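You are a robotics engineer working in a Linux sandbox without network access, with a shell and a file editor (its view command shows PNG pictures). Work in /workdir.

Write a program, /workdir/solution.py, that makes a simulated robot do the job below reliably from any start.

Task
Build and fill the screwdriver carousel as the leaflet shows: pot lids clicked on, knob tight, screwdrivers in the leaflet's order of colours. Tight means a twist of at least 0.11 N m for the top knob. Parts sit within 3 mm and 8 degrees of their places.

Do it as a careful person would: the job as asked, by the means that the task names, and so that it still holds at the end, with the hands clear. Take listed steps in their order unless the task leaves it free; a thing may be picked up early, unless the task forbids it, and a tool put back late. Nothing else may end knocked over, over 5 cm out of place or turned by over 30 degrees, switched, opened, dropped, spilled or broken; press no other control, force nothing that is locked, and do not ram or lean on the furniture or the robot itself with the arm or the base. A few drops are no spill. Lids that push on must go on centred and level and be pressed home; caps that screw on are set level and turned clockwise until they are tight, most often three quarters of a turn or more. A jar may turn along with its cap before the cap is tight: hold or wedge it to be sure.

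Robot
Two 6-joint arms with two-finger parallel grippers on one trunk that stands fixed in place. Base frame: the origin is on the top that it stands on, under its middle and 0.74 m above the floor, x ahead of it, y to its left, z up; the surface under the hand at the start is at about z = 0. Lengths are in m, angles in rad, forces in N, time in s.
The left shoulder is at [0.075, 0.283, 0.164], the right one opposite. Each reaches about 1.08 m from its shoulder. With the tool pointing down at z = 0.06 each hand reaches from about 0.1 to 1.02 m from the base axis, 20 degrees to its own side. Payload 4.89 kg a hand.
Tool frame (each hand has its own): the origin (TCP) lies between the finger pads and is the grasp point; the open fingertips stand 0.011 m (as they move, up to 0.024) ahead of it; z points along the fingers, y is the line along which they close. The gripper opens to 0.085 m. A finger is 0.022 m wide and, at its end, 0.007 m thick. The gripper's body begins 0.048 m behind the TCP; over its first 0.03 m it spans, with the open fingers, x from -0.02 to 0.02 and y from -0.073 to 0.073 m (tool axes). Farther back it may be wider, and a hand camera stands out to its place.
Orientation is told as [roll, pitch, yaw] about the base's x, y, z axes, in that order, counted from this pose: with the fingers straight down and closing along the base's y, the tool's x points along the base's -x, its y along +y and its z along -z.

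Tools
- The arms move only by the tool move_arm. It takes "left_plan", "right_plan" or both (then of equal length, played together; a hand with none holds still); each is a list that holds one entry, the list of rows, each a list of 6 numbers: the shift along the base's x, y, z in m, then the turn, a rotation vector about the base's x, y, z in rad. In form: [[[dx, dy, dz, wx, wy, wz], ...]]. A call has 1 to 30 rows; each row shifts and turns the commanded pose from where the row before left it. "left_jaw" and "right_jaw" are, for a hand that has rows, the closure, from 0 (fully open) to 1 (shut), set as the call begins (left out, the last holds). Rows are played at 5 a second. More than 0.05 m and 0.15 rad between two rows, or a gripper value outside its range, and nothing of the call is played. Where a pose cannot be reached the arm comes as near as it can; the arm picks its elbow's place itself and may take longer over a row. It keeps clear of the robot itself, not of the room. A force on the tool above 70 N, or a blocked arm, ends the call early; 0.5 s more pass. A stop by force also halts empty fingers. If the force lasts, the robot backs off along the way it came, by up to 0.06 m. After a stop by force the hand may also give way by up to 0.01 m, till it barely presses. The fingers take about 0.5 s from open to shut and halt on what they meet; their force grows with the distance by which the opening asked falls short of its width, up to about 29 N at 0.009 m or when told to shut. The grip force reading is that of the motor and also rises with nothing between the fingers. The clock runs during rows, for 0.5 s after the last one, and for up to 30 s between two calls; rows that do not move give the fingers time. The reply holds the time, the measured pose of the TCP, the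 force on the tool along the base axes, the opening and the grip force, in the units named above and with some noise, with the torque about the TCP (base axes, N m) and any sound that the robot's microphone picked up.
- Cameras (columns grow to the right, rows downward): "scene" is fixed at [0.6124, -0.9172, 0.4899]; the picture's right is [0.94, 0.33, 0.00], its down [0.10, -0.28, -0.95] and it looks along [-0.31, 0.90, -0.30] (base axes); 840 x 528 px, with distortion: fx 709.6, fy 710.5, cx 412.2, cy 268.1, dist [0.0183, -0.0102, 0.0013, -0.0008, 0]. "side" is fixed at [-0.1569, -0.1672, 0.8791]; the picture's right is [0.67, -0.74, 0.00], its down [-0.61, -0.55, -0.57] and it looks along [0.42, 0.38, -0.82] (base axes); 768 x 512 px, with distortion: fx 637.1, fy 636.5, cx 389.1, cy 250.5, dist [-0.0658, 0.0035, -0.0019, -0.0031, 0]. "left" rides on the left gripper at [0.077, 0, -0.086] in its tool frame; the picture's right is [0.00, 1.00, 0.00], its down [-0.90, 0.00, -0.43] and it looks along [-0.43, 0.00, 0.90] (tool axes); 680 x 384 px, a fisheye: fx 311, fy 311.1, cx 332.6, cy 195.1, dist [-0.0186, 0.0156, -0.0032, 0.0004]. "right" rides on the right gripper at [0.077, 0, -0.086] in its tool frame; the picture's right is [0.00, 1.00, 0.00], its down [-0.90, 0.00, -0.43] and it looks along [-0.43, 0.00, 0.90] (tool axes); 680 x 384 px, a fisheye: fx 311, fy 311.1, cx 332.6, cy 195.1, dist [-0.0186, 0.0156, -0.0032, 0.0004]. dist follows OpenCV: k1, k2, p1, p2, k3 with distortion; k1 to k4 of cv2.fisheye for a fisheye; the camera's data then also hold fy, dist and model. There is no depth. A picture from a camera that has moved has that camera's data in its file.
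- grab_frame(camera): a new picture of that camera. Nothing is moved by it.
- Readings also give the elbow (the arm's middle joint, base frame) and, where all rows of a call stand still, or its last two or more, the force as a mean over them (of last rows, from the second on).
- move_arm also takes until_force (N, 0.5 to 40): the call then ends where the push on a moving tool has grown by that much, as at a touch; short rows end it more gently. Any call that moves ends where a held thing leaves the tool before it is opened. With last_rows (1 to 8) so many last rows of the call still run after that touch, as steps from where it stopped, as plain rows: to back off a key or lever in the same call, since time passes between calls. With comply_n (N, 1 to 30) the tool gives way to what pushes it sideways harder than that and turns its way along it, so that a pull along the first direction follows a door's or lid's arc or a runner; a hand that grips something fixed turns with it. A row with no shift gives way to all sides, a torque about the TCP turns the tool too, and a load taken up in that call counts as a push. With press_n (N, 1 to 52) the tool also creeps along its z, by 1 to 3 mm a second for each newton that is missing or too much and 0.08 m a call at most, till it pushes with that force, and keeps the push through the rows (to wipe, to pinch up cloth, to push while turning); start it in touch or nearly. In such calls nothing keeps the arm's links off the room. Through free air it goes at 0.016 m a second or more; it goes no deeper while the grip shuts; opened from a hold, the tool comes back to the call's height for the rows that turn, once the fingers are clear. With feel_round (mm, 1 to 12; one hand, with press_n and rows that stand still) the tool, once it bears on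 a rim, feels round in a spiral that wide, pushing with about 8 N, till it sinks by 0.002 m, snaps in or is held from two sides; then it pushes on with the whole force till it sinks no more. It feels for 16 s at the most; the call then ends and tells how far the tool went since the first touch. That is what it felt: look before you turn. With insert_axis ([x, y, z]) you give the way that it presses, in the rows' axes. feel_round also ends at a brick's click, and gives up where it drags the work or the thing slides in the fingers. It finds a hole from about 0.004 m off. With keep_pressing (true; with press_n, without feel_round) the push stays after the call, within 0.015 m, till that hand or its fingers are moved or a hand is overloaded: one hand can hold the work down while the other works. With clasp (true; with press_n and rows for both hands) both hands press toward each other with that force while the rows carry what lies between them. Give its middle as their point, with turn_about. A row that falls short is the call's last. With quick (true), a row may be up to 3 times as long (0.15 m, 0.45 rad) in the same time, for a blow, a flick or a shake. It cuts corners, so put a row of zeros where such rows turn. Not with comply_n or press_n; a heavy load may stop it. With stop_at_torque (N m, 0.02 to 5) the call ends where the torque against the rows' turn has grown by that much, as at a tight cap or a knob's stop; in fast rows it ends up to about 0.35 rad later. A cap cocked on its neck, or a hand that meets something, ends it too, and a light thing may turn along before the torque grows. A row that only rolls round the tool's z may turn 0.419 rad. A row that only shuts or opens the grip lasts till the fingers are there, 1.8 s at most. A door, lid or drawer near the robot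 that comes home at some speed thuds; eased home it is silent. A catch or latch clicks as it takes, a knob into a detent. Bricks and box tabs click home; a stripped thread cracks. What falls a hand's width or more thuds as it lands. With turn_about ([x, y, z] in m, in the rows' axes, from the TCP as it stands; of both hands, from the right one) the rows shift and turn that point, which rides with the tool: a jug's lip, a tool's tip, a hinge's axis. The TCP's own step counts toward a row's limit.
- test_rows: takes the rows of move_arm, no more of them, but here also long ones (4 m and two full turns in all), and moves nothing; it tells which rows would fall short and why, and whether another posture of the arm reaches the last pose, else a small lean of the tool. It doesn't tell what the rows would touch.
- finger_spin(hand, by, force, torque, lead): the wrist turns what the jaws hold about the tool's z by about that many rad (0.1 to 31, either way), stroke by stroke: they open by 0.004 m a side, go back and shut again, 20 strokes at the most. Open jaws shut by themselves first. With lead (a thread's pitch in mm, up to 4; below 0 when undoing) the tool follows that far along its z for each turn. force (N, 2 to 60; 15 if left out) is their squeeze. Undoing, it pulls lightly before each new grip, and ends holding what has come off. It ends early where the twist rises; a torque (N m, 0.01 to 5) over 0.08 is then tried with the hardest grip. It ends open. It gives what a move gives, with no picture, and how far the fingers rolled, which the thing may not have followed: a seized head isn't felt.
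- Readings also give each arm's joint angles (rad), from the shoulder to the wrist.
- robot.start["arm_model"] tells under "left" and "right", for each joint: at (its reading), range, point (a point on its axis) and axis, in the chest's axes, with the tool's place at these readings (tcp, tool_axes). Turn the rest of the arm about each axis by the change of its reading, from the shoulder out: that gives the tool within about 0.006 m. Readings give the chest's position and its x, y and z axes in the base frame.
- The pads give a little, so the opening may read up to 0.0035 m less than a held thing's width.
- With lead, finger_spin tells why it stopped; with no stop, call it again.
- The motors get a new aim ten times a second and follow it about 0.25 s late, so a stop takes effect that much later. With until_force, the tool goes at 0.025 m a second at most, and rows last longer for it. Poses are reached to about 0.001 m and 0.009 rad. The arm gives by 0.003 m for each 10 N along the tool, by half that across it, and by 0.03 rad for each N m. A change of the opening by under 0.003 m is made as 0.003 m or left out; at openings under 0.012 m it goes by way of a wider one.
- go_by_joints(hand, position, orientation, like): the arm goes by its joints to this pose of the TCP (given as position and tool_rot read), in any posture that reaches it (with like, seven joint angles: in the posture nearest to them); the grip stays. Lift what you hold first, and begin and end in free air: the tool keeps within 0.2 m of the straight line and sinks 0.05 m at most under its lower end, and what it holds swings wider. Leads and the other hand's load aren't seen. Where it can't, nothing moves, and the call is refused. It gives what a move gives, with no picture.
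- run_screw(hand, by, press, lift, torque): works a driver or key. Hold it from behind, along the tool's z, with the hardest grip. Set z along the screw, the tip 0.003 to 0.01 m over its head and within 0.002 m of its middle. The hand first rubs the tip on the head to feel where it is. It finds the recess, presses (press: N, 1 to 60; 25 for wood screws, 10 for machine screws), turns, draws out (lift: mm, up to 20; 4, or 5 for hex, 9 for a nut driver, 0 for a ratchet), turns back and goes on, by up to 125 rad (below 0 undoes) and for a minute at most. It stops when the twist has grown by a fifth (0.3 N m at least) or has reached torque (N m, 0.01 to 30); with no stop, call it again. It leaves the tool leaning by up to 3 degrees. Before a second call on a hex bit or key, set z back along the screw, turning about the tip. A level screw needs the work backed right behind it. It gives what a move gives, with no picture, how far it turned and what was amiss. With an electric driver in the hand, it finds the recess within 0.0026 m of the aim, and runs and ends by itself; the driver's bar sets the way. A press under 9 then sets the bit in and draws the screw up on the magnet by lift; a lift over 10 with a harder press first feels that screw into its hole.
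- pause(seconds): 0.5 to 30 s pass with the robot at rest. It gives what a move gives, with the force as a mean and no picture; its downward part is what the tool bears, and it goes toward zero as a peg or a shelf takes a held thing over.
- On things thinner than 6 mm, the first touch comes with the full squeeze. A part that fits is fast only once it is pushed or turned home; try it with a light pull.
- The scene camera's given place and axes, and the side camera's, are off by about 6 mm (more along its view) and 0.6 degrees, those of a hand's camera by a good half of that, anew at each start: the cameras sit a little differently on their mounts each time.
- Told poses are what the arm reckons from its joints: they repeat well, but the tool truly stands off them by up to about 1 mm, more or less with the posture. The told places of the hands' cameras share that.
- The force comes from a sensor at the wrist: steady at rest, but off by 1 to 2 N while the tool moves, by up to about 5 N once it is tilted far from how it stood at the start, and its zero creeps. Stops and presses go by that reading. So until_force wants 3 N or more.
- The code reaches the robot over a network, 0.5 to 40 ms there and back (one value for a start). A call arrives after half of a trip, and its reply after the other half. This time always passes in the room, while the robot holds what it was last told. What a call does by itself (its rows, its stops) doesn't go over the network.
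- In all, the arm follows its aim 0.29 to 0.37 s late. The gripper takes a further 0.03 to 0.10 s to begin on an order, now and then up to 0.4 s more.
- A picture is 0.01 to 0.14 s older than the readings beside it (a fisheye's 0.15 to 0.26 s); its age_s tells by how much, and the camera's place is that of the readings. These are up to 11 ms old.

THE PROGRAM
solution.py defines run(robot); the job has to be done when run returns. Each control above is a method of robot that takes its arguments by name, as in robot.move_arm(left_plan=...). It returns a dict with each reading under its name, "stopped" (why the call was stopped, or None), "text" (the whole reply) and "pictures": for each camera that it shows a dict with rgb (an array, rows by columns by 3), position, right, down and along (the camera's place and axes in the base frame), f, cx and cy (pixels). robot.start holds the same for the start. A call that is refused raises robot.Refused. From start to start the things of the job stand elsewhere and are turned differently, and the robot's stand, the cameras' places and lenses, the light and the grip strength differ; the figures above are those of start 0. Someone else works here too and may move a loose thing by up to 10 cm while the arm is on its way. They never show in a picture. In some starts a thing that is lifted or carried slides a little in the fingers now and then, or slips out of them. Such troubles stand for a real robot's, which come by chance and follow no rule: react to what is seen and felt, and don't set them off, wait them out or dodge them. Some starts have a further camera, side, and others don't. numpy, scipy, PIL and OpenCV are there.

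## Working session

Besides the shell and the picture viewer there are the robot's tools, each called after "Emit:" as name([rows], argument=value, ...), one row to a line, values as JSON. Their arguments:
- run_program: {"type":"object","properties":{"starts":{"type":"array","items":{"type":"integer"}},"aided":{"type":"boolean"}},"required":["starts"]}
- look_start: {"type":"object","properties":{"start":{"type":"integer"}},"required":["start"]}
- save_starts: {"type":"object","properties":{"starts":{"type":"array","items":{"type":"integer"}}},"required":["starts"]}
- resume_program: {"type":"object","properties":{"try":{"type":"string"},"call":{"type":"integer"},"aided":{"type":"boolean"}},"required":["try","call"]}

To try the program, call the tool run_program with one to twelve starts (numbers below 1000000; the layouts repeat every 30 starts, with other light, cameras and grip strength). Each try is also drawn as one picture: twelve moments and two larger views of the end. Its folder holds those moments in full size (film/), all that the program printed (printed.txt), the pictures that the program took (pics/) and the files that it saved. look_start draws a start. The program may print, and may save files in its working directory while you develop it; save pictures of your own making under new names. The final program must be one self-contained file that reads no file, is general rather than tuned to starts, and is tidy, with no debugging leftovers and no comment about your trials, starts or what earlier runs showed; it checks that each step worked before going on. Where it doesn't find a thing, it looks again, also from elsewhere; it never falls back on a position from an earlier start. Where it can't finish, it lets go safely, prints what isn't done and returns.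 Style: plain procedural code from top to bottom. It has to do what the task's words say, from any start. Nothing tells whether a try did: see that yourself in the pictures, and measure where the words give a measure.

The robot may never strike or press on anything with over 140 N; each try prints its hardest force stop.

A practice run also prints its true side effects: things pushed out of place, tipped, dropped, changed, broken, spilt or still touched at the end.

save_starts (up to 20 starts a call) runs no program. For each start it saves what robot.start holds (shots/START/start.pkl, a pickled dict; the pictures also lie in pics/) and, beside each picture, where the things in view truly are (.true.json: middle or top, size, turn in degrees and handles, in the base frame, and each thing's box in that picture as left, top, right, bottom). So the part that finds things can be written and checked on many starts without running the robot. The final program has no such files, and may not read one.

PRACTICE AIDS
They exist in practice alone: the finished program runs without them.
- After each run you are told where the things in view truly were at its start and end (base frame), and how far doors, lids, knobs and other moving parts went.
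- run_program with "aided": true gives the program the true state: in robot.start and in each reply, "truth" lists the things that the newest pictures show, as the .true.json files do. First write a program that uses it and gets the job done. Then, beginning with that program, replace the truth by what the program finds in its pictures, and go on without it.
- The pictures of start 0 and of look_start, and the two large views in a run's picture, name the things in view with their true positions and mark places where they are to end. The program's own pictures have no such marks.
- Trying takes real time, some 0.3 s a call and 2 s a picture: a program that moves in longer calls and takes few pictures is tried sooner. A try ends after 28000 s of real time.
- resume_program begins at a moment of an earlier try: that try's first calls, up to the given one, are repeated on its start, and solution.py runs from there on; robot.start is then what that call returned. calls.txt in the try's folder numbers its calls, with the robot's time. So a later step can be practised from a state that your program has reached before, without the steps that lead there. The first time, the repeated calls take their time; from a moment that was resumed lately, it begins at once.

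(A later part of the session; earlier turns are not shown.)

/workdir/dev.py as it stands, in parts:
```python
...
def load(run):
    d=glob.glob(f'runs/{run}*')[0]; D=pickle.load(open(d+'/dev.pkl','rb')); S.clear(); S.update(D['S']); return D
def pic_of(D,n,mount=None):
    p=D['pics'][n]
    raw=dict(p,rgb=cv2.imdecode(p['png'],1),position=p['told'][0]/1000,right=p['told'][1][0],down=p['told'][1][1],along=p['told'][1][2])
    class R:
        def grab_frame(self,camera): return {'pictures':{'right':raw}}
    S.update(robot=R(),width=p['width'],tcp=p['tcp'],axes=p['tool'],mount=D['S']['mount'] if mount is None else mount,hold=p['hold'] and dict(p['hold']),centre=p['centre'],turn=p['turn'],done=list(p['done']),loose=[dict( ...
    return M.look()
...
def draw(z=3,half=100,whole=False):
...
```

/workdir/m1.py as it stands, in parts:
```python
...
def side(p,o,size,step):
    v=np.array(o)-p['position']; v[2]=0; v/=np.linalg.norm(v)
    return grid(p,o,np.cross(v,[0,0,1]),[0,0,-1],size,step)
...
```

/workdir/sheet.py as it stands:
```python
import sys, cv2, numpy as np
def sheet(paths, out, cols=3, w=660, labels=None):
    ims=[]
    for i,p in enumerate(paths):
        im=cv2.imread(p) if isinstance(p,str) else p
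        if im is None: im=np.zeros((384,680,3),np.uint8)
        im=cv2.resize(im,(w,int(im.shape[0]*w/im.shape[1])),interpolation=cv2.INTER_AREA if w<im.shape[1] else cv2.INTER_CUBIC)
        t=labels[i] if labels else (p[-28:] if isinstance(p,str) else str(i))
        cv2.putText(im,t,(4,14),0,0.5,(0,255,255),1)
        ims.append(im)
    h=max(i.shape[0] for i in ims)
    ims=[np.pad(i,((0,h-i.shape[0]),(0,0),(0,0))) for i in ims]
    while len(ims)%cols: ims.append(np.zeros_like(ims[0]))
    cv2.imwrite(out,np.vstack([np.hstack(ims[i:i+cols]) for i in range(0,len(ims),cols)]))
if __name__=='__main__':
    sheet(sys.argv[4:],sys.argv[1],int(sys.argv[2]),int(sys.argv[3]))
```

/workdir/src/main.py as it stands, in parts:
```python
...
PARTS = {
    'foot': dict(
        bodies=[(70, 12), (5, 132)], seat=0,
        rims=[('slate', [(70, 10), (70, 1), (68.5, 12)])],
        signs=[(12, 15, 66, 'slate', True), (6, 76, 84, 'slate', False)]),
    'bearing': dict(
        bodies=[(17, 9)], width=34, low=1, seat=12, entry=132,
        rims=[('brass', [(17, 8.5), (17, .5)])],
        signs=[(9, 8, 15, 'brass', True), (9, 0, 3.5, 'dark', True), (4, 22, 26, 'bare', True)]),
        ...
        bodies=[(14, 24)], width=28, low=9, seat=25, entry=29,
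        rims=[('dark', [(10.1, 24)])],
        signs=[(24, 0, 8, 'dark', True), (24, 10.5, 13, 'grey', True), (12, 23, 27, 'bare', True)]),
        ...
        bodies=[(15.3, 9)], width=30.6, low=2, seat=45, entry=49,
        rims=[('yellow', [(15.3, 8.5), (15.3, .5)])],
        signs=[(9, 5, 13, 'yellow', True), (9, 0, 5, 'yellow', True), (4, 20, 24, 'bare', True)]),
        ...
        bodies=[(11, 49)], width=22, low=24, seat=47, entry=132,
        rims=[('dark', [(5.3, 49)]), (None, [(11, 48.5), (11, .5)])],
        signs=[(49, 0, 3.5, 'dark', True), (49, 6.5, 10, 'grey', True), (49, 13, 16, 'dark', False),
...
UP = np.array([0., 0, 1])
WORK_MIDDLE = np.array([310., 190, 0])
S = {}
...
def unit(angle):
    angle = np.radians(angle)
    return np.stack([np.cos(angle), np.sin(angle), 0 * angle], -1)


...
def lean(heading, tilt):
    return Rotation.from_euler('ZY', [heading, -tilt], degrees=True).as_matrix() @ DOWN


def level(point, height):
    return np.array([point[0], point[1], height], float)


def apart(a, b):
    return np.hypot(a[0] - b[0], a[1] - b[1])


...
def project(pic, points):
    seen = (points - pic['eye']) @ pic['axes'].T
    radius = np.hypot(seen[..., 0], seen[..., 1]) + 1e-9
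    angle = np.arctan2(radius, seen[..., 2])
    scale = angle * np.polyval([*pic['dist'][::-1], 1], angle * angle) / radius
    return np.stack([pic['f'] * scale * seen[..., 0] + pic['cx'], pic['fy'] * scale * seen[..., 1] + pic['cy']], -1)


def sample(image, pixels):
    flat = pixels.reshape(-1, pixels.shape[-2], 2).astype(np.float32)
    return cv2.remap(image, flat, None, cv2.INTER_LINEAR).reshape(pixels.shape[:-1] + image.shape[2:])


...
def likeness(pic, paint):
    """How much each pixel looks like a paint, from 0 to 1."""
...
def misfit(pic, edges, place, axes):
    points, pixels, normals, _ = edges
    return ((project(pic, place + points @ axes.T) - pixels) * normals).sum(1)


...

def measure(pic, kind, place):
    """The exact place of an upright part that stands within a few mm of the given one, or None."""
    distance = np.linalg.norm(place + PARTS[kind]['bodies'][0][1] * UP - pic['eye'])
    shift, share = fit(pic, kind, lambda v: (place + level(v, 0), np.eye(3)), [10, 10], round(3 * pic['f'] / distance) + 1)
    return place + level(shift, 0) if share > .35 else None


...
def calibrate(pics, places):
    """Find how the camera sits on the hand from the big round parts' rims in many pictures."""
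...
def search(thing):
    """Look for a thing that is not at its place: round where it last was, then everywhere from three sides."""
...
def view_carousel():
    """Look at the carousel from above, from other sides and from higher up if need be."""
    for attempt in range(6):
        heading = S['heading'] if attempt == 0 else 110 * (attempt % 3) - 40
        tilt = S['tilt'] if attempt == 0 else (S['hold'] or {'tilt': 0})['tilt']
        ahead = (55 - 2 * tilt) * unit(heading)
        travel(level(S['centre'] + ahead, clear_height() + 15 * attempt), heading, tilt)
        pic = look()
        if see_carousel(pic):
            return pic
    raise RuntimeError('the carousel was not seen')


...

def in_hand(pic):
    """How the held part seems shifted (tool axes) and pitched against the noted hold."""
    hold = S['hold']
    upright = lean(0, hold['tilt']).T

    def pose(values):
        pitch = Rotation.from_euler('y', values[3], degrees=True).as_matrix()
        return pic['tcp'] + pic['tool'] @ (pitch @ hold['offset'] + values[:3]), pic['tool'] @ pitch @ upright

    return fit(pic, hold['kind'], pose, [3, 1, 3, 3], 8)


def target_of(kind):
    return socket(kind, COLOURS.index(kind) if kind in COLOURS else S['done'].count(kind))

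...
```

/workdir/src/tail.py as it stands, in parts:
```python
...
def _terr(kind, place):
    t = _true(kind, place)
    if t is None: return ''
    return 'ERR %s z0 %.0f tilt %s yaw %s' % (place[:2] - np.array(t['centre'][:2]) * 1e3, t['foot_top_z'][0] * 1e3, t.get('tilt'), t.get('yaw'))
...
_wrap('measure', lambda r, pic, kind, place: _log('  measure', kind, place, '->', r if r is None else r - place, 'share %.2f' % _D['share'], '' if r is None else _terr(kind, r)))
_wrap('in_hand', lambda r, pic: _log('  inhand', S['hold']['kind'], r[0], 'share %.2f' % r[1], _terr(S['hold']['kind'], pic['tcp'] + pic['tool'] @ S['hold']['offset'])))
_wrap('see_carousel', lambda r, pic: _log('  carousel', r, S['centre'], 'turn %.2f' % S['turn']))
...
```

View /workdir/v/a.png

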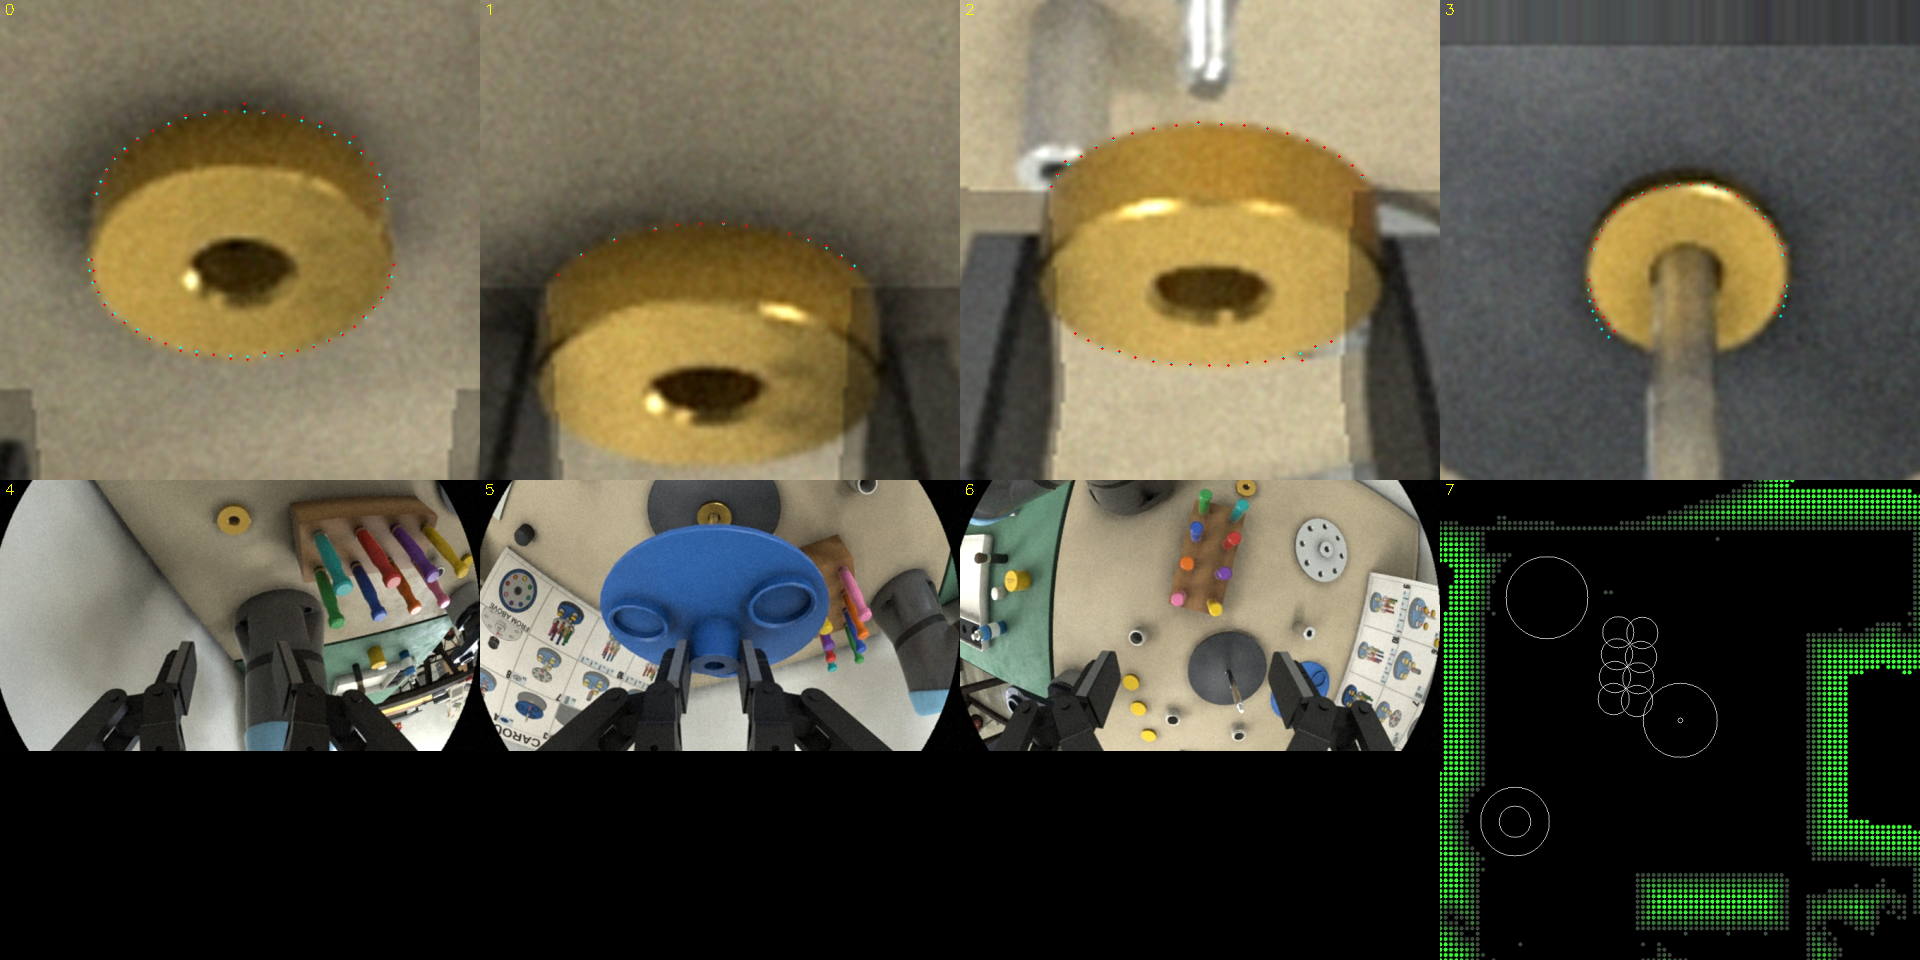

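```bash
cd /workdir; cat > ed.py <<'E'
import re
P='src/main.py'
def sub(a,b,n=1):
    s=open(P).read(); assert s.count(a)>=1,('missing',a[:60]); assert n==0 or s.count(a)==n,('count',s.count(a),a[:60]); open(P,'w').write(s.replace(a,b))
def fn(name,code):
    """replace a top-level function (or delete it with code='')"""
    s=open(P).read(); m=re.search(r'^def %s\(.*?(?=^(?:def |# -----)|\Z)'%name,s,re.S|re.M); assert m,name
    open(P,'w').write(s[:m.start()]+(code.strip('\n')+'\n\n\n' if code else '')+s[m.end():])
def before(name,code):
    s=open(P).read(); m=re.search(r'^def %s\('%name,s,re.M); assert m,name
    open(P,'w').write(s[:m.start()]+code.strip('\n')+'\n\n\n'+s[m.start():])
def build():
    s=open(P).read().rstrip('\n')+'\n'; open(P,'w').write(s); open('solution.py','w').write(s+open('src/tail.py').read()); compile(open('solution.py').read(),'s','exec')
E
python3 - <<'E'
from ed import *
fn('trace','''
def outlines(pic, kind, place, axes):
    """For each of a part's rims: the paint inside it, its visible points in the part's frame, and their normals."""
    for paint, circles in PARTS[kind]['rims']:
        count = int(np.clip(circles[0][0] * 3, 36, 120))
        each = np.arange(count)
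        points = np.array([radius * unit(each * 360 / count) + height * UP for radius, height in circles])
        pixels = project(pic, place + points @ axes.T)
        normals = (np.roll(pixels[0], 1, 0) - np.roll(pixels[0], -1, 0))[:, ::-1] * [1, -1]
        normals /= np.linalg.norm(normals, axis=1, keepdims=True)
        normals *= np.sign(((pixels[0] - pixels[0].mean(0)) * normals).sum())
        yield paint, points[(pixels * normals).sum(2).argmax(0), each], normals


def edge_at(pic, paint, pixels, normals):
    """The contrast across these pixels, and how much it looks like an edge of that paint (0 to 1)."""
    inner, outer = sample(pic['image'], pixels - normals), sample(pic['image'], pixels + normals)
    contrast = np.linalg.norm(inner - outer, axis=-1)
    relative = contrast / (.3 + (inner + outer).mean(-1) / 2)
    inside = sample(likeness(pic, paint), pixels - 2.5 * normals) if paint else 1
    return contrast, relative / (relative + .2) * (.25 + .75 * inside) * sample(pic['clear'], pixels)


def trace(pic, kind, place, axes, reach):
    """Search for edges along a part's outlines, so many pixels to either side.

    Returns the outline points in the part's frame, the edges' pixels and normals, and how many points are in view.
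    """
    found, visible = [], 0
    steps = np.arange(-reach - .5, reach + .6, .5)
    for paint, points, normals in outlines(pic, kind, place, axes):
        pixels, each = project(pic, place + points @ axes.T), np.arange(len(points))
        lines = pixels[:, None] + steps[:, None] * normals[:, None]
        contrast, strength = edge_at(pic, paint, lines, normals[:, None])
        strength = strength[:, 1:-1] * (contrast[:, 1:-1] >= np.maximum(contrast[:, :-2], contrast[:, 2:]))
        best = strength.argmax(1)
        before, at, after = (contrast[each, best + shift] for shift in range(3))
        offsets = steps[best + 1] + .25 * np.clip((before - after) / (before - 2 * at + after - 1e-9), -1, 1)
        clear = sample(pic['clear'], lines).min(1) > .99
        keep = clear & (strength[each, best] > .27)
        visible += clear.sum()
        found.append((points[keep], (pixels + offsets[:, None] * normals)[keep], normals[keep]))
    return [np.concatenate(column) for column in zip(*found)] + [visible]
''')
fn('fit','''
def fit(pic, kind, pose, trials, spread):
    """Fit pose(values) to a part's edges, starting from the best of the trials.

    The values are expected near zero, with the given spread. Returns them and the share of the outline that fits.
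    """
    score = 0
    for paint, points, normals in outlines(pic, kind, *pose(0 * trials[0])):
        still, *shifted = (project(pic, place + points @ axes.T)
                           for place, axes in map(pose, np.eye(len(spread) + 1)[:, 1:]))
        score += edge_at(pic, paint, still + np.tensordot(trials, shifted - still, 1), normals)[1].sum(1)
    values = trials[(score - .3 * ((trials / spread) ** 2).sum(1)).argmax()]
    for _ in range(2):
        edges = trace(pic, kind, *pose(values), 2)
        if len(edges[0]) < 8:
            return values, 0
        values = least_squares(lambda v: np.r_[misfit(pic, edges, *pose(v)), .3 * v / spread], values,
                               loss='cauchy', f_scale=.5, max_nfev=15).x
    return values, (abs(misfit(pic, edges, *pose(values))) < .8).sum() / max(edges[3], 20)
''')
fn('measure','''
def measure(pic, kind, place):
    """The exact place of an upright part that stands within a few mm of the given one, or None."""
    shift, share = fit(pic, kind, lambda v: (place + level(v, 0), np.eye(3)), SHIFTS, [5, 5])
    return place + level(shift, 0) if share > .45 else None
''')
sub("S = {}\n","SHIFTS = np.mgrid[-4:4.1:.5, -4:4.1:.5].reshape(2, -1).T\nS = {}\n")
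sub("rims=[('brass', [(17, 8.5), (17, .5)])],","rims=[(None, [(17, 8.5), (17, .5)]), (None, [(16.7, 9)]), ('dark', [(5.5, 9)])],")
sub("rims=[('yellow', [(15.3, 8.5), (15.3, .5)])],","rims=[(None, [(15.3, 8.5), (15.3, .5)]), (None, [(15, 9)])],")
sub("rims=[('dark', [(10.1, 24)])],","rims=[('dark', [(10.1, 24)]), (None, [(14, 14), (14, .5), (12.5, 24)])],")
sub("(None, [(11, 48.5), (11, .5)])],","(None, [(11, 48.5), (11, .5)]), (None, [(10.7, 49)])],")
fn('in_hand','''
def in_hand(pic):
    """How the held part seems shifted (tool axes) and pitched against the noted hold."""
    hold = S['hold']
    upright = lean(0, hold['tilt']).T

    def pose(values):
        pitch = Rotation.from_euler('y', values[3], degrees=True).as_matrix()
        return pic['tcp'] + pic['tool'] @ (pitch @ hold['offset'] + values[:3]), pic['tool'] @ pitch @ upright

    flat = fit(pic, hold['kind'], lambda v: (pose(np.zeros(4))[0] + level(v, 0), pose(np.zeros(4))[1]), SHIFTS, [5, 5])
    trials = np.mgrid[-6:6.1:.75, -1:1.1:1, -6:6.1:1, -6:6.1:2].reshape(4, -1).T
    return fit(pic, hold['kind'], pose, trials, [3, 1, 3, 3]) + (pic['tool'].T @ level(flat[0], 0), flat[1])
''')
sub('''        ahead = (55 - 2 * tilt) * unit(heading)
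''','''        ahead = (55 - 2 * tilt) * unit(heading)
        if S['hold'] and S['hold']['kind'] in ('turntable', 'disc'):
            ahead += 40 * unit(heading) + min((125 * unit(heading + side) for side in (-90, 90)),
                                              key=lambda aside: apart(S['centre'] + aside, WORK_MIDDLE + [100, -100, 0]))
''')
s=open('src/tail.py').read().replace("'share %.2f' % r[1], _terr(S","'share %.2f' % r[1], 'flat', r[2], '%.2f' % r[3], _terr(S"); open('src/tail.py','w').write(s)
build()
E
python3 - <<'E'
from dev import *
D=load('014'); ims=[]
p=pic_of(D,13); print(measure(p,'bearing',np.array([256,427,0.]))); ims.append(draw(4,60))
p=pic_of(D,14); print(in_hand(p)); ims.append(draw(4,60))
p=pic_of(D,15); print(in_hand(p)); ims.append(draw(4,60))
p=pic_of(D,16); print(measure(p,'bearing',np.array([284,112,12.]))); ims.append(draw(4,60))
for n in (19,20): p=pic_of(D,n); print(in_hand(p))
S['mount']=np.zeros(6); print(calibrate([pic_of(D,n,np.zeros(6)) for n in range(12)],dict(foot=[286,114],turntable=[450,78],disc=[414,358])),S['mount'])
E
```

```text
[255.74 427.84   0.  ]
(array([-0.2 ,  1.1 ,  1.18, -1.55]), np.float64(0.6831683168316832), array([ 0.11,  1.16, -0.06]), np.float64(0.5643564356435643))
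(array([ 0.53,  0.65,  1.05, -1.99]), np.float64(0.7623762376237624), array([ 0.8 ,  0.73, -0.43]), np.float64(0.5247524752475248))
[283.48 112.    12.  ]
(array([-0.48,  0.47,  0.1 ,  0.33]), np.float64(0.8681318681318682), array([-0.43,  0.41,  0.23]), np.float64(0.8021978021978022))
(array([0., 1., 1., 0.]), 0, array([-0.11,  0.7 ,  0.06]), 0)
(array([283.94, 111.65,   0.  ]), np.float64(0.17911477770002202)) [ 0.41  1.52  5.65  0.03  0.09 -0.18]
```

Emit:
run_program(starts=[0], aided=true)

```text
start 0: the program ran to its end; ended at 701 s after 425 calls; force stops 0; side effects: none; picture: runs/015_start0/film.png
truly, at the start (base frame, m): carousel foot middle [0.284, 0.112, 0.066], turned -91.0 degrees; thrust bearing middle [0.257, 0.428, 0.005], turned -68.0 degrees; lower turntable middle [0.45, 0.08, 0.013], turned -98.0 degrees; screw pot middle [0.204, 0.001, 0.012], turned -152.0 degrees; screw pot middle [0.124, 0.148, 0.012], turned 164.0 degrees; screw pot middle [0.338, -0.02, 0.012], turned 102.0 degrees; column middle [0.395, 0.209, 0.025], turned -65.0 degrees; holder disc middle [0.416, 0.356, 0.01], turned 137.0 degrees; red screwdriver middle [0.236, 0.311, 0.06], turned -94.0 degrees; orange screwdriver middle [0.189, 0.272, 0.06], turned -94.0 degrees; yellow screwdriver middle [0.229, 0.227, 0.06], turned -94.0 degrees; green screwdriver middle [0.195, 0.356, 0.06], turned -94.0 degrees; teal screwdriver middle [0.239, 0.352, 0.06], turned -94.0 degrees; blue screwdriver middle [0.192, 0.314, 0.06], turned -94.0 degrees; purple screwdriver middle [0.232, 0.269, 0.06], turned -94.0 degrees; pink screwdriver middle [0.185, 0.23, 0.06], turned -94.0 degrees
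truly, at the end (base frame, m): carousel foot middle [0.283, 0.11, 0.066], turned -91.0 degrees; thrust bearing middle [0.283, 0.11, 0.017], turned -173.0 degrees; lower turntable middle [0.283, 0.11, 0.034], turned -92.0 degrees; screw pot middle [0.204, 0.001, 0.012], turned -152.0 degrees; screw pot middle [0.124, 0.148, 0.012], turned 164.0 degrees; screw pot middle [0.338, -0.02, 0.012], turned 102.0 degrees; column middle [0.395, 0.209, 0.025], turned -65.0 degrees; holder disc middle [0.416, 0.356, 0.01], turned 137.0 degrees; red screwdriver middle [0.236, 0.311, 0.06], turned -94.0 degrees; orange screwdriver middle [0.189, 0.272, 0.06], turned -94.0 degrees; yellow screwdriver middle [0.229, 0.227, 0.06], turned -94.0 degrees; green screwdriver middle [0.195, 0.356, 0.06], turned -94.0 degrees; teal screwdriver middle [0.239, 0.352, 0.06], turned -94.0 degrees; blue screwdriver middle [0.192, 0.314, 0.06], turned -94.0 degrees; purple screwdriver middle [0.232, 0.269, 0.06], turned -94.0 degrees; pink screwdriver middle [0.185, 0.23, 0.06], turned -94.0 degrees
Not done: turntable, pot, pot, pot, lid, lid, lid, column, disc, knob, green, yellow, orange, red, pink, purple, blue, teal (the arm fell short).
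```

```bash
cd /workdir; sed -n '/STEP turntable/,$p' runs/015_start0/log.txt | cut -c1-170 | head -75; tail -1 runs/015_start0/log.txt
```

```text
== STEP turntable t 151.9 call 77
  plan [450.  78.   0.] (40, 28) gaps [(43, [337, -20, 14, 24]), (57, [284, 112, 70, 12])] vague -62 spare 343
   mv c78 t153 [283.6 111.1 174. ] h55/28 d [ 0.1 -0.1 -0.5] F [-0.  -0.1 -0.1] Tz 0.05 w42.7 
   mv c79 t155 [284.1 112.  174. ] h40/28 d [-0.3  0.2  0.1] F [ 0.4 -0.8 -0.2] Tz 0.08 w38.8 
   mv c80 t157 [445.7  74.4 174. ] h40/28 d [0.  0.5 0.1] F [ 0.8 -0.3 -0.1] Tz 0.08 w38.8 
  pic 20
  find pot False [337. -20.   0.] 0.00 1
   mv c82 t162 [445.7  74.5  72.4] h40/28 d [-0.5  0.5  0.9] F [ 0.4 -0.6  0. ] Tz 0.1 w38.8 
  pic 21
  measure turntable [450.  86.   0.] -> None share 0.08 
   mv c84 t164 [445.5  74.7 112.7] h40/28 d [-0.3  0.1  0.7] F [ 0.5 -0.7 -0.2] Tz 0.1 w38.8 
   mv c85 t166 [445.4  74.7 174. ] h40/28 d [-0.4 -0.   0.3] F [ 0.3 -0.8 -0.3] Tz 0.09 w38.8 
   mv c86 t168 [284.1 112.  257. ] h40/28 d [ 0.2  0.2 -0.4] F [-0.1 -0.6 -0.1] Tz 0.09 w85.1 
   mv c87 t172 [284.1 112.  257. ] h-80/-15 d [ 0.5 -0.2 -0.1] F [-0.8  0.1  0. ] Tz 0.0 w85.1 
   mv c88 t174 [494.1  54.7 257. ] h-80/-15 d [0.5 0.1 0.2] F [-0.2 -0.5 -0.1] Tz -0.02 w85.1 
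  pic 22
   mv c90 t176 [389.1 115.3 257. ] h-80/-15 d [ 0.2  0.1 -0. ] F [-0.8 -0.1  0. ] Tz 0.01 w85.1 
  pic 23
   mv c92 t178 [389.1  -5.9 257. ] h-80/-15 d [ 0.1  0.1 -0.2] F [-0.7 -0.5 -0.1] Tz -0.01 w85.1 
  pic 24
  find turntable True [442. 134.   0.] 1.00 3
 ok search
!! pick RuntimeError it was not at its place
  plan [442. 134.   0.] (65, 28) gaps [(46, [394, 208, 11, 49]), (51, [284, 112, 70, 12])] vague -54 spare 306
   mv c94 t180 [284.1 112.  174. ] h-80/-15 d [-0.3  0.1  0.3] F [-0.8  0.3 -0.1] Tz -0.01 w39.2 
   mv c95 t186 [284.1 112.  174. ] h65/28 d [-0.1  0.3  0.6] F [-0.3 -0.2 -0.2] Tz 0.03 w39.2 
   mv c96 t188 [439.6 128.9 174. ] h65/28 d [0.3 0.3 0.1] F [ 0.3 -0.1 -0.2] Tz 0.02 w39.2 
  pic 25
  find pot False [337. -20.   0.] 0.00 1
  find knob False [491.5 -45.5   0. ] 0.00 1
   mv c98 t193 [439.7 129.   72.4] h65/28 d [0.4 0.3 0.8] F [ 0.  -0.1 -0.3] Tz 0.06 w39.2 
  pic 26
  measure turntable [442. 134.   0.] -> [-0.1 -1.5  0. ] share 0.90 ERR [-0.1  0.5] z0 0 tilt 0 yaw -99.0
   mv c100 t194 [439.5 127.4  72.4] h65/28 d [0.1 0.5 1. ] F [ 0.1 -0.5 -0.4] Tz 0.09 w39.2 
   mv c101 t197 [439.5 127.6  35.4] h65/28 d [ 0.3  0.5 -0. ] F [-0.   0.1 -0. ] Tz 0.06 w39.2 
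   mv c102 t198 [439.6 127.7  35.4] h65/28 d [ 0.2  0.4 -0. ] F [-0.   0.1 -0. ] Tz 0.05 w39.2 
   jaws 0 ->26.9 29.2 [439.8 128.1  35.5] F [-0.2 -0.1  0.2]
  pic 27
  inhand turntable [-1.6  0.8  1.   1.3] share 0.67 flat [-0.2  0.8  0.1] 0.77 ERR [-0.2 -0.4] z0 0 tilt 0 yaw -99.0
   mv c105 t202 [439.7 127.8  75.4] h65/28 d [-0.3 -0.  -0.2] F [-0.3 -0.3 -1.2] Tz 0.01 w26.9 
   mv c106 t203 [439.6 127.8 174. ] h65/28 d [-0.1 -0.1  0.4] F [-0.1 -0.5 -1.4] Tz 0.05 w26.9 
   mv c107 t205 [284.1 112.  181.5] h65/28 d [ 0.2 -0.6  0.2] F [-0.8 -0.3 -1.1] Tz 0.04 w25.9 
 ok pick
  plan [284.1 112.   21. ] (55, 28) gaps [(12, [284, 112, 5, 132]), (13, [284, 112, 17, 21])] vague -49 spare 391
   mv c108 t207 [284.1 112.  181.5] h55/28 d [-0.2  0.2  0.6] F [ 0.3 -0.3 -0.8] Tz 0.07 w25.9 
   mv c109 t208 [284.1 112.  181.5] h55/28 d [-0.1  0.3  0.1] F [ 0.3 -0.1 -0.7] Tz 0.08 w25.9 
   mv c110 t210 [408.8  72.3 181.5] h55/28 d [ 0.1  0.  -0.1] F [ 0.4 -0.6 -1. ] Tz 0.05 w25.9 
  pic 28
  measure foot [284.1 112.    0. ] -> None share 0.00 
  carousel False [284.1 112.    0. ] turn 0.00
   mv c112 t211 [408.9  72.3 181.5] h55/28 d [-0.1  0.  -0.1] F [-0.  -0.4 -0.8] Tz 0.06 w25.9 
   mv c113 t213 [284.1 112.  196.5] h55/28 d [-0.3 -0.   0.4] F [-0.1 -0.5 -1. ] Tz 0.11 w25.9 
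   mv c114 t214 [284.1 112.  196.5] h70/28 d [-0.1  0.1  0.7] F [ 0.  -0.3 -0.8] Tz 0.07 w25.9 
   mv c115 t216 [414.9 105.9 196.5] h70/28 d [-0.1 -0.5 -0.4] F [ 0.3  0.  -1.1] Tz 0.04 w25.9 
  pic 29
  measure foot [284.1 112.    0. ] -> None share 0.00 
  carousel False [284.1 112.    0. ] turn 0.00
   mv c117 t218 [284.1 112.  211.5] h70/28 d [ 0.1 -0.1 -0.1] F [-0.6 -0.2 -1.3] Tz 0.06 w25.9 
   mv c118 t222 [284.1 112.  211.5] h180/28 d [ 0.   0.5 -0. ] F [-0.8  0.1 -0.5] Tz 0.0 w25.9 
   mv c119 t224 [245.1 -13.  211.5] h180/28 d [-0.8 -0.2 -0.3] F [-1.2 -0.4 -1.1] Tz 0.01 w25.9 
  pic 30
  measure foot [284.1 112.    0. ] -> None share 0.44 
  carousel False [284.1 112.    0. ] turn 0.00
   mv c121 t226 [284.1 112.  226.5] h180/28 d [-0.8  0.5  0.2] F [-1.1  0.4 -0.9] Tz -0.02 w25.9 
   mv c123 t234 [284.1 112.  226.5] h-40/28 d [-0.3  0.1  0.1] F [ 1.4 -1.5 -0.6] Tz 0.07 w25.9 
   mv c124 t236 [394.3 182.7 226.5] h-40/28 d [0.3 0.2 0.4] F [ 1.8 -1.1 -0.2] Tz 0.07 w25.9 
  pic 31
  measure foot [284.1 112.    0. ] -> None share 0.00 
  carousel False [284.1 112.    0. ] turn 0.00
   mv c126 t238 [284.1 112.  241.5] h-40/28 d [ 0.1 -0.2 -0.4] F [ 0.9 -1.8 -0.5] Tz 0.05 w25.9 
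   mv c127 t242 [284.1 112.  241.5] h70/28 d [-0.2  0.1  0.4] F [-0.2 -0.1 -1.1] Tz 0.04 w25.9 
   mv c128 t244 [414.9 105.9 241.5] h70/28 d [-0.6  0.2 -0.2] F [ 0.1 -0.1 -1.1] Tz 0.06 w25.9 
  pic 32
  measure foot [284.1 112.    0. ] -> None share 0.00 
  carousel False [284.1 112.    0. ] turn 0.00
END ['bearing'] t 701.5 real 622
```

```bash
cd /workdir; python3 - <<'E'
from dev import *
D=load('015'); ims=[]
for n in (27,28,29,30,31,32):
    p=pic_of(D,n); print(measure(p,'foot',np.array([284,112,0.])),[ (t['name'],t['centre'],t['tilt']) for t in p['truth']] if 0 else [(t['centre'],t['tilt']) for t in D['pics'][n]['truth'] if 'turnt' in t['name']],p['tcp'],p['tool'].T@(np.array([t['centre'] for t in D['pics'][n]['truth'] if 'turnt' in t['name']][0])*1e3-p['tcp'])); ims.append(draw(1,whole=True))
sheet(ims,'v/a.png',3,640)
E
sed -n '/STEP bearing/,/STEP turnt/p' runs/015_start0/log.txt | grep -v "  mv" | cut -c1-170; grep "!!" runs/015_start0/log.txt
```

```text
[284.41 110.01   0.  ] [([0.442, 0.133, 0.013], 0)] [439.8 128.1  35.5] [ 5.94  0.05 22.36]
None [([0.412, 0.077, 0.159], 0)] [408.9  72.3 181.4] [ 5.62  0.17 22.4 ]
None [([0.417, 0.111, 0.174], 0)] [414.8 105.4 196.1] [ 5.12 -0.1  22.33]
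None [([0.238, -0.013, 0.189], 0)] [244.3 -13.2 211.2] [ 4.87 -0.16 22.56]
None [([0.399, 0.18, 0.201], 0)] [394.6 182.9 226.9] [ 7.57  0.53 25.32]
None [([0.416, 0.11, 0.212], 1)] [414.3 106.1 241.3] [10.04 -0.26 27.85]
== STEP bearing t 56.8 call 33
  plan [256. 427.   0.] (160, 28) gaps [(-2, [240, 354, 31, 44]), (5, [240, 354, 8, 114])] vague 73 spare 2
  pic 12
  find disc False [414. 358.   0.] 0.14 1
  find orange False [188.5 272.5   6. ] 0.01 1
  find bearing False [256. 427.   0.] 0.00 1
  pic 13
  measure bearing [256. 427.   0.] -> [0.2 0.7 0. ] share 0.68 ERR [-0.8 -0.3] z0 0 tilt 0 yaw -68.0
   jaws 0 ->33.9 28.9 [261.5 425.9  26.6] F [-1.1  0.3  0.2]
  pic 14
  inhand bearing [-0.5  0.6  0.8 -0.9] share 0.62 flat [-0.3  0.8  0.2] 0.59 ERR [-0.8 -0.2] z0 0 tilt 0 yaw -68.0
   * [] stopped in row 5 (right hand): the held thing left the tool; the commanded pose is now the measured one
!! pick RuntimeError stopped in row 5 (right hand): the held thing left the tool; the commanded pose is now the measured one
  plan [256.2 427.7   0. ] (160, 28) gaps [(-1, [240, 354, 31, 44]), (6, [240, 354, 8, 114])] vague 73 spare 1
  pic 15
  find disc False [414. 358.   0.] 0.17 1
  find orange False [188.5 272.5   6. ] 0.00 1
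  find bearing False [256.2 427.7   0. ] 0.00 1
  pic 16
  measure bearing [256.2 427.7   0. ] -> [-1.4 -1.5  0. ] share 0.69 ERR [-1.2  0.2] z0 0 tilt 0 yaw -68.0
   jaws 0 ->33.9 28.0 [259.6 424.6  27.1] F [-1.   0.1 -0.3]
  pic 17
  inhand bearing [-0.8  0.5  1.8 -1.8] share 0.69 flat [-0.3  0.6  0.2] 0.55 ERR [-0.1  0.3] z0 0 tilt 0 yaw -68.0
 ok pick
  plan [284.  111.6  12. ] (55, 28) gaps [(3, [284, 112, 5, 132]), (4, [284, 112, 70, 12])] vague -56 spare 395
  pic 18
  measure foot [284.  111.6   0. ] -> [0.1 0.4 0. ] share 0.95 ERR [0.2 0. ] z0 0 tilt 0 yaw -91.0
  carousel True [284.2 112.    0. ] turn 0.00
  inhand bearing [-0.5  0.6  2.3 -2.2] share 0.70 flat [ 0.4  0.5 -0.2] 0.57 ERR [0.3 0.5] z0 146 tilt 0 yaw -173.0
   jaws 43 ->42.7 0.1 [281.5 108.   39.1] F [ 0.1 -0.4 -0.1]
 ok put
  pic 19
  measure foot [284.2 112.    0. ] -> [-0.1  0.   0. ] share 0.95 ERR [0.1 0. ] z0 0 tilt 0 yaw -91.0
  carousel True [284.1 112.    0. ] turn 0.00
  measure bearing [284.2 112.   12. ] -> [-0.4  0.2  0. ] share 0.59 ERR [-0.2  0.2] z0 12 tilt 0 yaw -173.0
== STEP turntable t 151.9 call 77
!! pick RuntimeError stopped in row 5 (right hand): the held thing left the tool; the commanded pose is now the measured one
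!! pick RuntimeError it was not at its place
!! put RuntimeError the carousel was not seen
!! put RuntimeError it did not go into its seat
!! put RuntimeError it did not go into its seat
!! put RuntimeError it did not go into its seat
!! put RuntimeError stopped in row 17 (right hand): the held thing left the tool; the commanded pose is now the measured one
!! search RuntimeError the arm fell short
!! pick RuntimeError the arm fell short
!! search RuntimeError the arm fell short
!! pick RuntimeError the arm fell short
```

View /workdir/v/a.png

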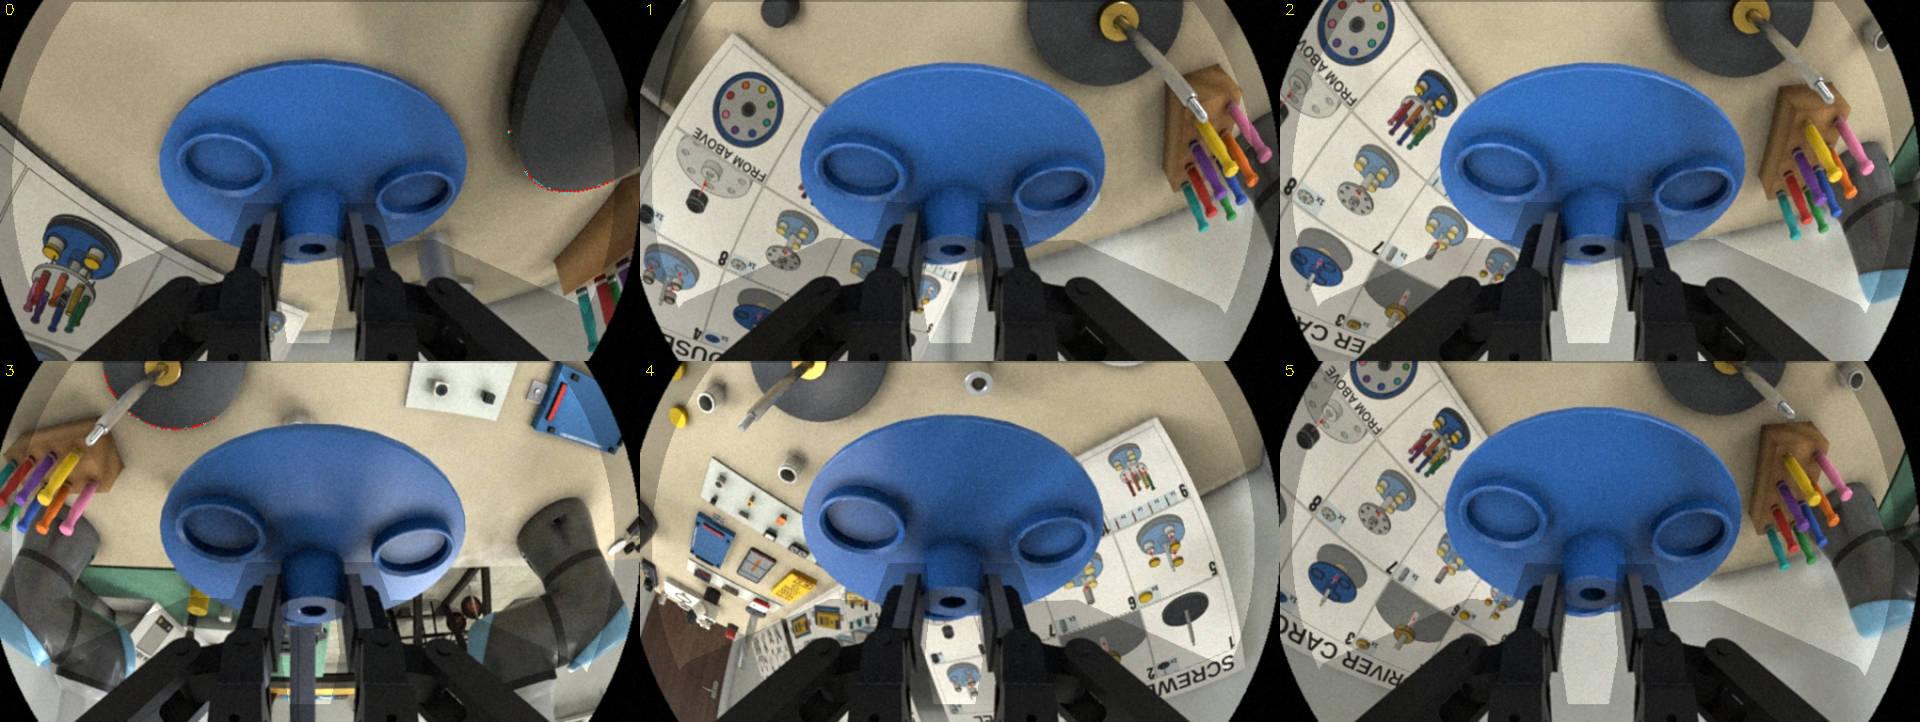

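```bash
cd /workdir; python3 - <<'E'
from dev import *
D=load('015'); T=None
for n in range(0,40,2):
    p=pic_of(D,n); img=cv2.GaussianBlur(p['rgb'].astype(np.float32),(0,0),.7); cur=(img/p['image'])[200,300]
    if T is None: T=cur
    q=dict(p,image=img/T,paints={}); m=(likeness(q,'bare')>.9)&(p['clear']>0)
    print(n,int(p['tcp'][2]),cur.round(),np.median(img[m],0).round(),'%.2f'%m.mean(),img[360:380,100:160].mean().round(1))
E
grep -B3 "fell short" runs/015_start0/log.txt | cut -c1-150 | head -12; sed -n '/STEP turnt/,$p' runs/015_start0/log.txt | grep -E "inhand|TOUCH" | cut -c1-170 | head -30
```

```text
0 256 [120. 112.  98.] [137. 127. 105.] 0.31 23.8
2 256 [133. 124. 104.] [137. 128. 105.] 0.36 26.3
4 256 [119. 112.  96.] [127. 118.  97.] 0.34 25.1
6 256 [116. 107.  89.] [121. 113.  92.] 0.33 23.3
8 175 [135. 125. 106.] [143. 133. 110.] 0.42 27.1
10 176 [122. 112.  94.] [132. 122. 100.] 0.40 24.6
12 173 [75. 64. 52.] [98. 91. 75.] 0.18 24.7
14 26 [87. 66. 41.] [102.  96.  78.] 0.48 28.3
16 54 [77. 62. 49.] [93. 87. 71.] 0.39 21.1
18 172 [116. 104.  89.] [126. 117.  96.] 0.27 27.1
20 174 [123. 115.  98.] [128. 119.  97.] 0.25 26.6
22 257 [125. 115.  98.] [135. 126. 104.] 0.28 22.4
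24 256 [127. 118. 102.] [142. 132. 109.] 0.33 22.4
26 73 [92. 85. 82.] [114. 106.  87.] 0.24 17.4
28 181 [57. 68. 83.] [120. 112.  92.] 0.16 24.4
30 211 [84. 72. 79.] [142. 133. 110.] 0.20 36.7
32 241 [38. 60. 80.] [114. 106.  87.] 0.10 25.3
34 181 [58. 74. 90.] [126. 118.  97.] 0.15 26.2
36 211 [86. 75. 82.] [152. 142. 118.] 0.19 39.7
38 196 [46. 67. 88.] [128. 119.  98.] 0.12 29.5
  pic 71
   mv c371 t625 [140.  270.6 261.9] h170/-10 d [ 0.3 -0.3  0.2] F [ 0.3 -1.1 -0.1] Tz 0.05 w85.1 
  pic 72
!! search RuntimeError the arm fell short
!! pick RuntimeError the arm fell short
--
  pic 93
   mv c423 t700 [140.  270.6 261.9] h170/-10 d [0.1 0.1 0.1] F [ 0.1 -0.8 -0.5] Tz 0.05 w85.1 
  pic 94
!! search RuntimeError the arm fell short
!! pick RuntimeError the arm fell short
  inhand turntable [-1.6  0.8  1.   1.3] share 0.67 flat [-0.2  0.8  0.1] 0.77 ERR [-0.2 -0.4] z0 0 tilt 0 yaw -99.0
  inhand turntable [ 2.8 -1.2  9.2 -2.2] share 0.16 flat [ 1.8  2.5 -0.9] 0.00 ERR [-0.6  0.2] z0 167 tilt 1 yaw 22.0
   mv c154 t290 [280.9 107.5  52.5] h55/28 d [ 0.7  0.6 88.9] F [ 0.   0.2 -1.7] Tz 0.02 w25.9 TOUCH
   mv c156 t293 [280.9 107.5  52.5] h55/28 d [ 0.6  0.5 51.1] F [ 0.   0.  -1.6] Tz 0.01 w25.9 TOUCH
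   mv c158 t296 [280.9 107.5  52.5] h55/28 d [ 0.6  0.5 46.7] F [ 0.1 -0.1 -1. ] Tz 0.04 w25.9 TOUCH
   mv c160 t300 [280.9 107.5  52.5] h55/28 d [ 0.7  0.6 11. ] F [ 0.  -0.3 -0.4] Tz 0.06 w25.9 TOUCH
   mv c164 t309 [281.7 108.4  52.5] h55/28 d [ 0.4 -0.1 10.8] F [-0.5 -0.6  0.3] Tz 0.03 w25.9 TOUCH
   mv c168 t315 [280.3 106.5  52.5] h55/28 d [  0.4   0.3 107.4] F [ 0.1 -0.4 -1.3] Tz 0.05 w25.9 TOUCH
   mv c172 t320 [279.7 108.3  52.5] h55/28 d [  0.1  -0.1 107.3] F [-0.2 -0.3 -1. ] Tz 0.03 w25.9 TOUCH
   mv c176 t326 [281.8 107.   52.5] h55/28 d [-0.1  0.7 79. ] F [ 0.1 -0.1 -1.2] Tz 0.05 w25.9 TOUCH
   mv c178 t329 [281.8 107.   52.5] h55/28 d [ 0.   0.6 70.5] F [-0.6  0.1 -1.5] Tz 0.02 w25.9 TOUCH
   mv c180 t332 [281.8 107.   52.5] h55/28 d [ 0.   0.6 43.2] F [ 0.   0.9 -1.5] Tz 0.02 w25.9 TOUCH
   mv c182 t334 [281.8 107.   52.5] h55/28 d [-0.1  0.7 36.6] F [-0.1 -0.3 -1.4] Tz 0.05 w25.9 TOUCH
   mv c184 t337 [281.8 107.   52.5] h55/28 d [ 0.   0.5 23.5] F [ 0.1  0.4 -1.1] Tz 0.04 w25.9 TOUCH
   mv c186 t340 [281.8 107.   52.5] h55/28 d [ 0.1  0.6 10.7] F [0.  0.5 0.5] Tz 0.06 w25.9 TOUCH
  inhand turntable [2.6 0.8 6.1 0.1] share 0.33 flat [ 0.5  2.1 -0.2] 0.07 ERR [-0.4 -0.4] z0 169 tilt 0 yaw 22.0
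   mv c208 t375 [280.7 106.7  52.5] h55/28 d [  0.3   0.4 105.9] F [-0.5  0.1 -1.6] Tz 0.0 w25.9 TOUCH
   mv c210 t378 [280.9 106.8  52.5] h55/28 d [  0.2   0.6 104.5] F [ 0.6  0.7 -1.4] Tz 0.04 w25.9 TOUCH
   mv c212 t382 [280.9 106.8  52.5] h55/28 d [ 0.4  0.5 59.2] F [ 2.   1.9 -1. ] Tz 0.0 w25.9 TOUCH
   mv c214 t384 [280.9 106.8  52.5] h55/28 d [ 0.2  0.9 53.7] F [ 2.5  2.4 -1.8] Tz 0.02 w25.9 TOUCH
   mv c216 t386 [280.9 106.8  52.5] h55/28 d [ 0.2  0.7 52.7] F [ 2.6  2.  -1.2] Tz 0.03 w25.9 TOUCH
   mv c218 t390 [280.9 106.8  52.5] h55/28 d [ 0.2  0.7 22.7] F [ 2.   2.2 -2. ] Tz 0.01 w25.9 TOUCH
   mv c220 t393 [280.9 106.8  52.5] h55/28 d [ 0.6  0.5 10.8] F [ 2.   1.2 -0.4] Tz 0.03 w25.9 TOUCH
   mv c222 t395 [280.9 106.8  52.5] h55/28 d [ 0.8  0.6 10.7] F [ 1.6  1.7 -0.6] Tz 0.01 w25.9 TOUCH
   mv c226 t404 [281.4 107.5  52.5] h55/28 d [ 0.3 -0.1 10.7] F [-0.5 -0.5  0.5] Tz 0.04 w25.9 TOUCH
   mv c230 t410 [279.9 105.6  52.5] h55/28 d [  0.4   0.  107.1] F [ 0.4  1.1 -1. ] Tz 0.03 w25.9 TOUCH
   mv c232 t412 [279.9 105.6  52.5] h55/28 d [  0.4   0.6 105.7] F [ 0.3  0.7 -0.9] Tz 0.02 w25.9 TOUCH
   mv c236 t418 [279.4 107.3  52.5] h55/28 d [  0.3  -0.2 106.4] F [ 1.  -0.3 -0.7] Tz 0.03 w25.9 TOUCH
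   mv c240 t423 [281.5 105.9  52.5] h55/28 d [ -0.4   0.8 105.7] F [ 0.3  0.  -1.1] Tz 0.05 w25.9 TOUCH
   mv c242 t428 [281.5 105.9  52.5] h55/28 d [-0.1  0.7 45.5] F [-0.9 -0.1 -1.8] Tz 0.02 w25.9 TOUCH<stdin>:4: RuntimeWarning: invalid value encountered in divide
```

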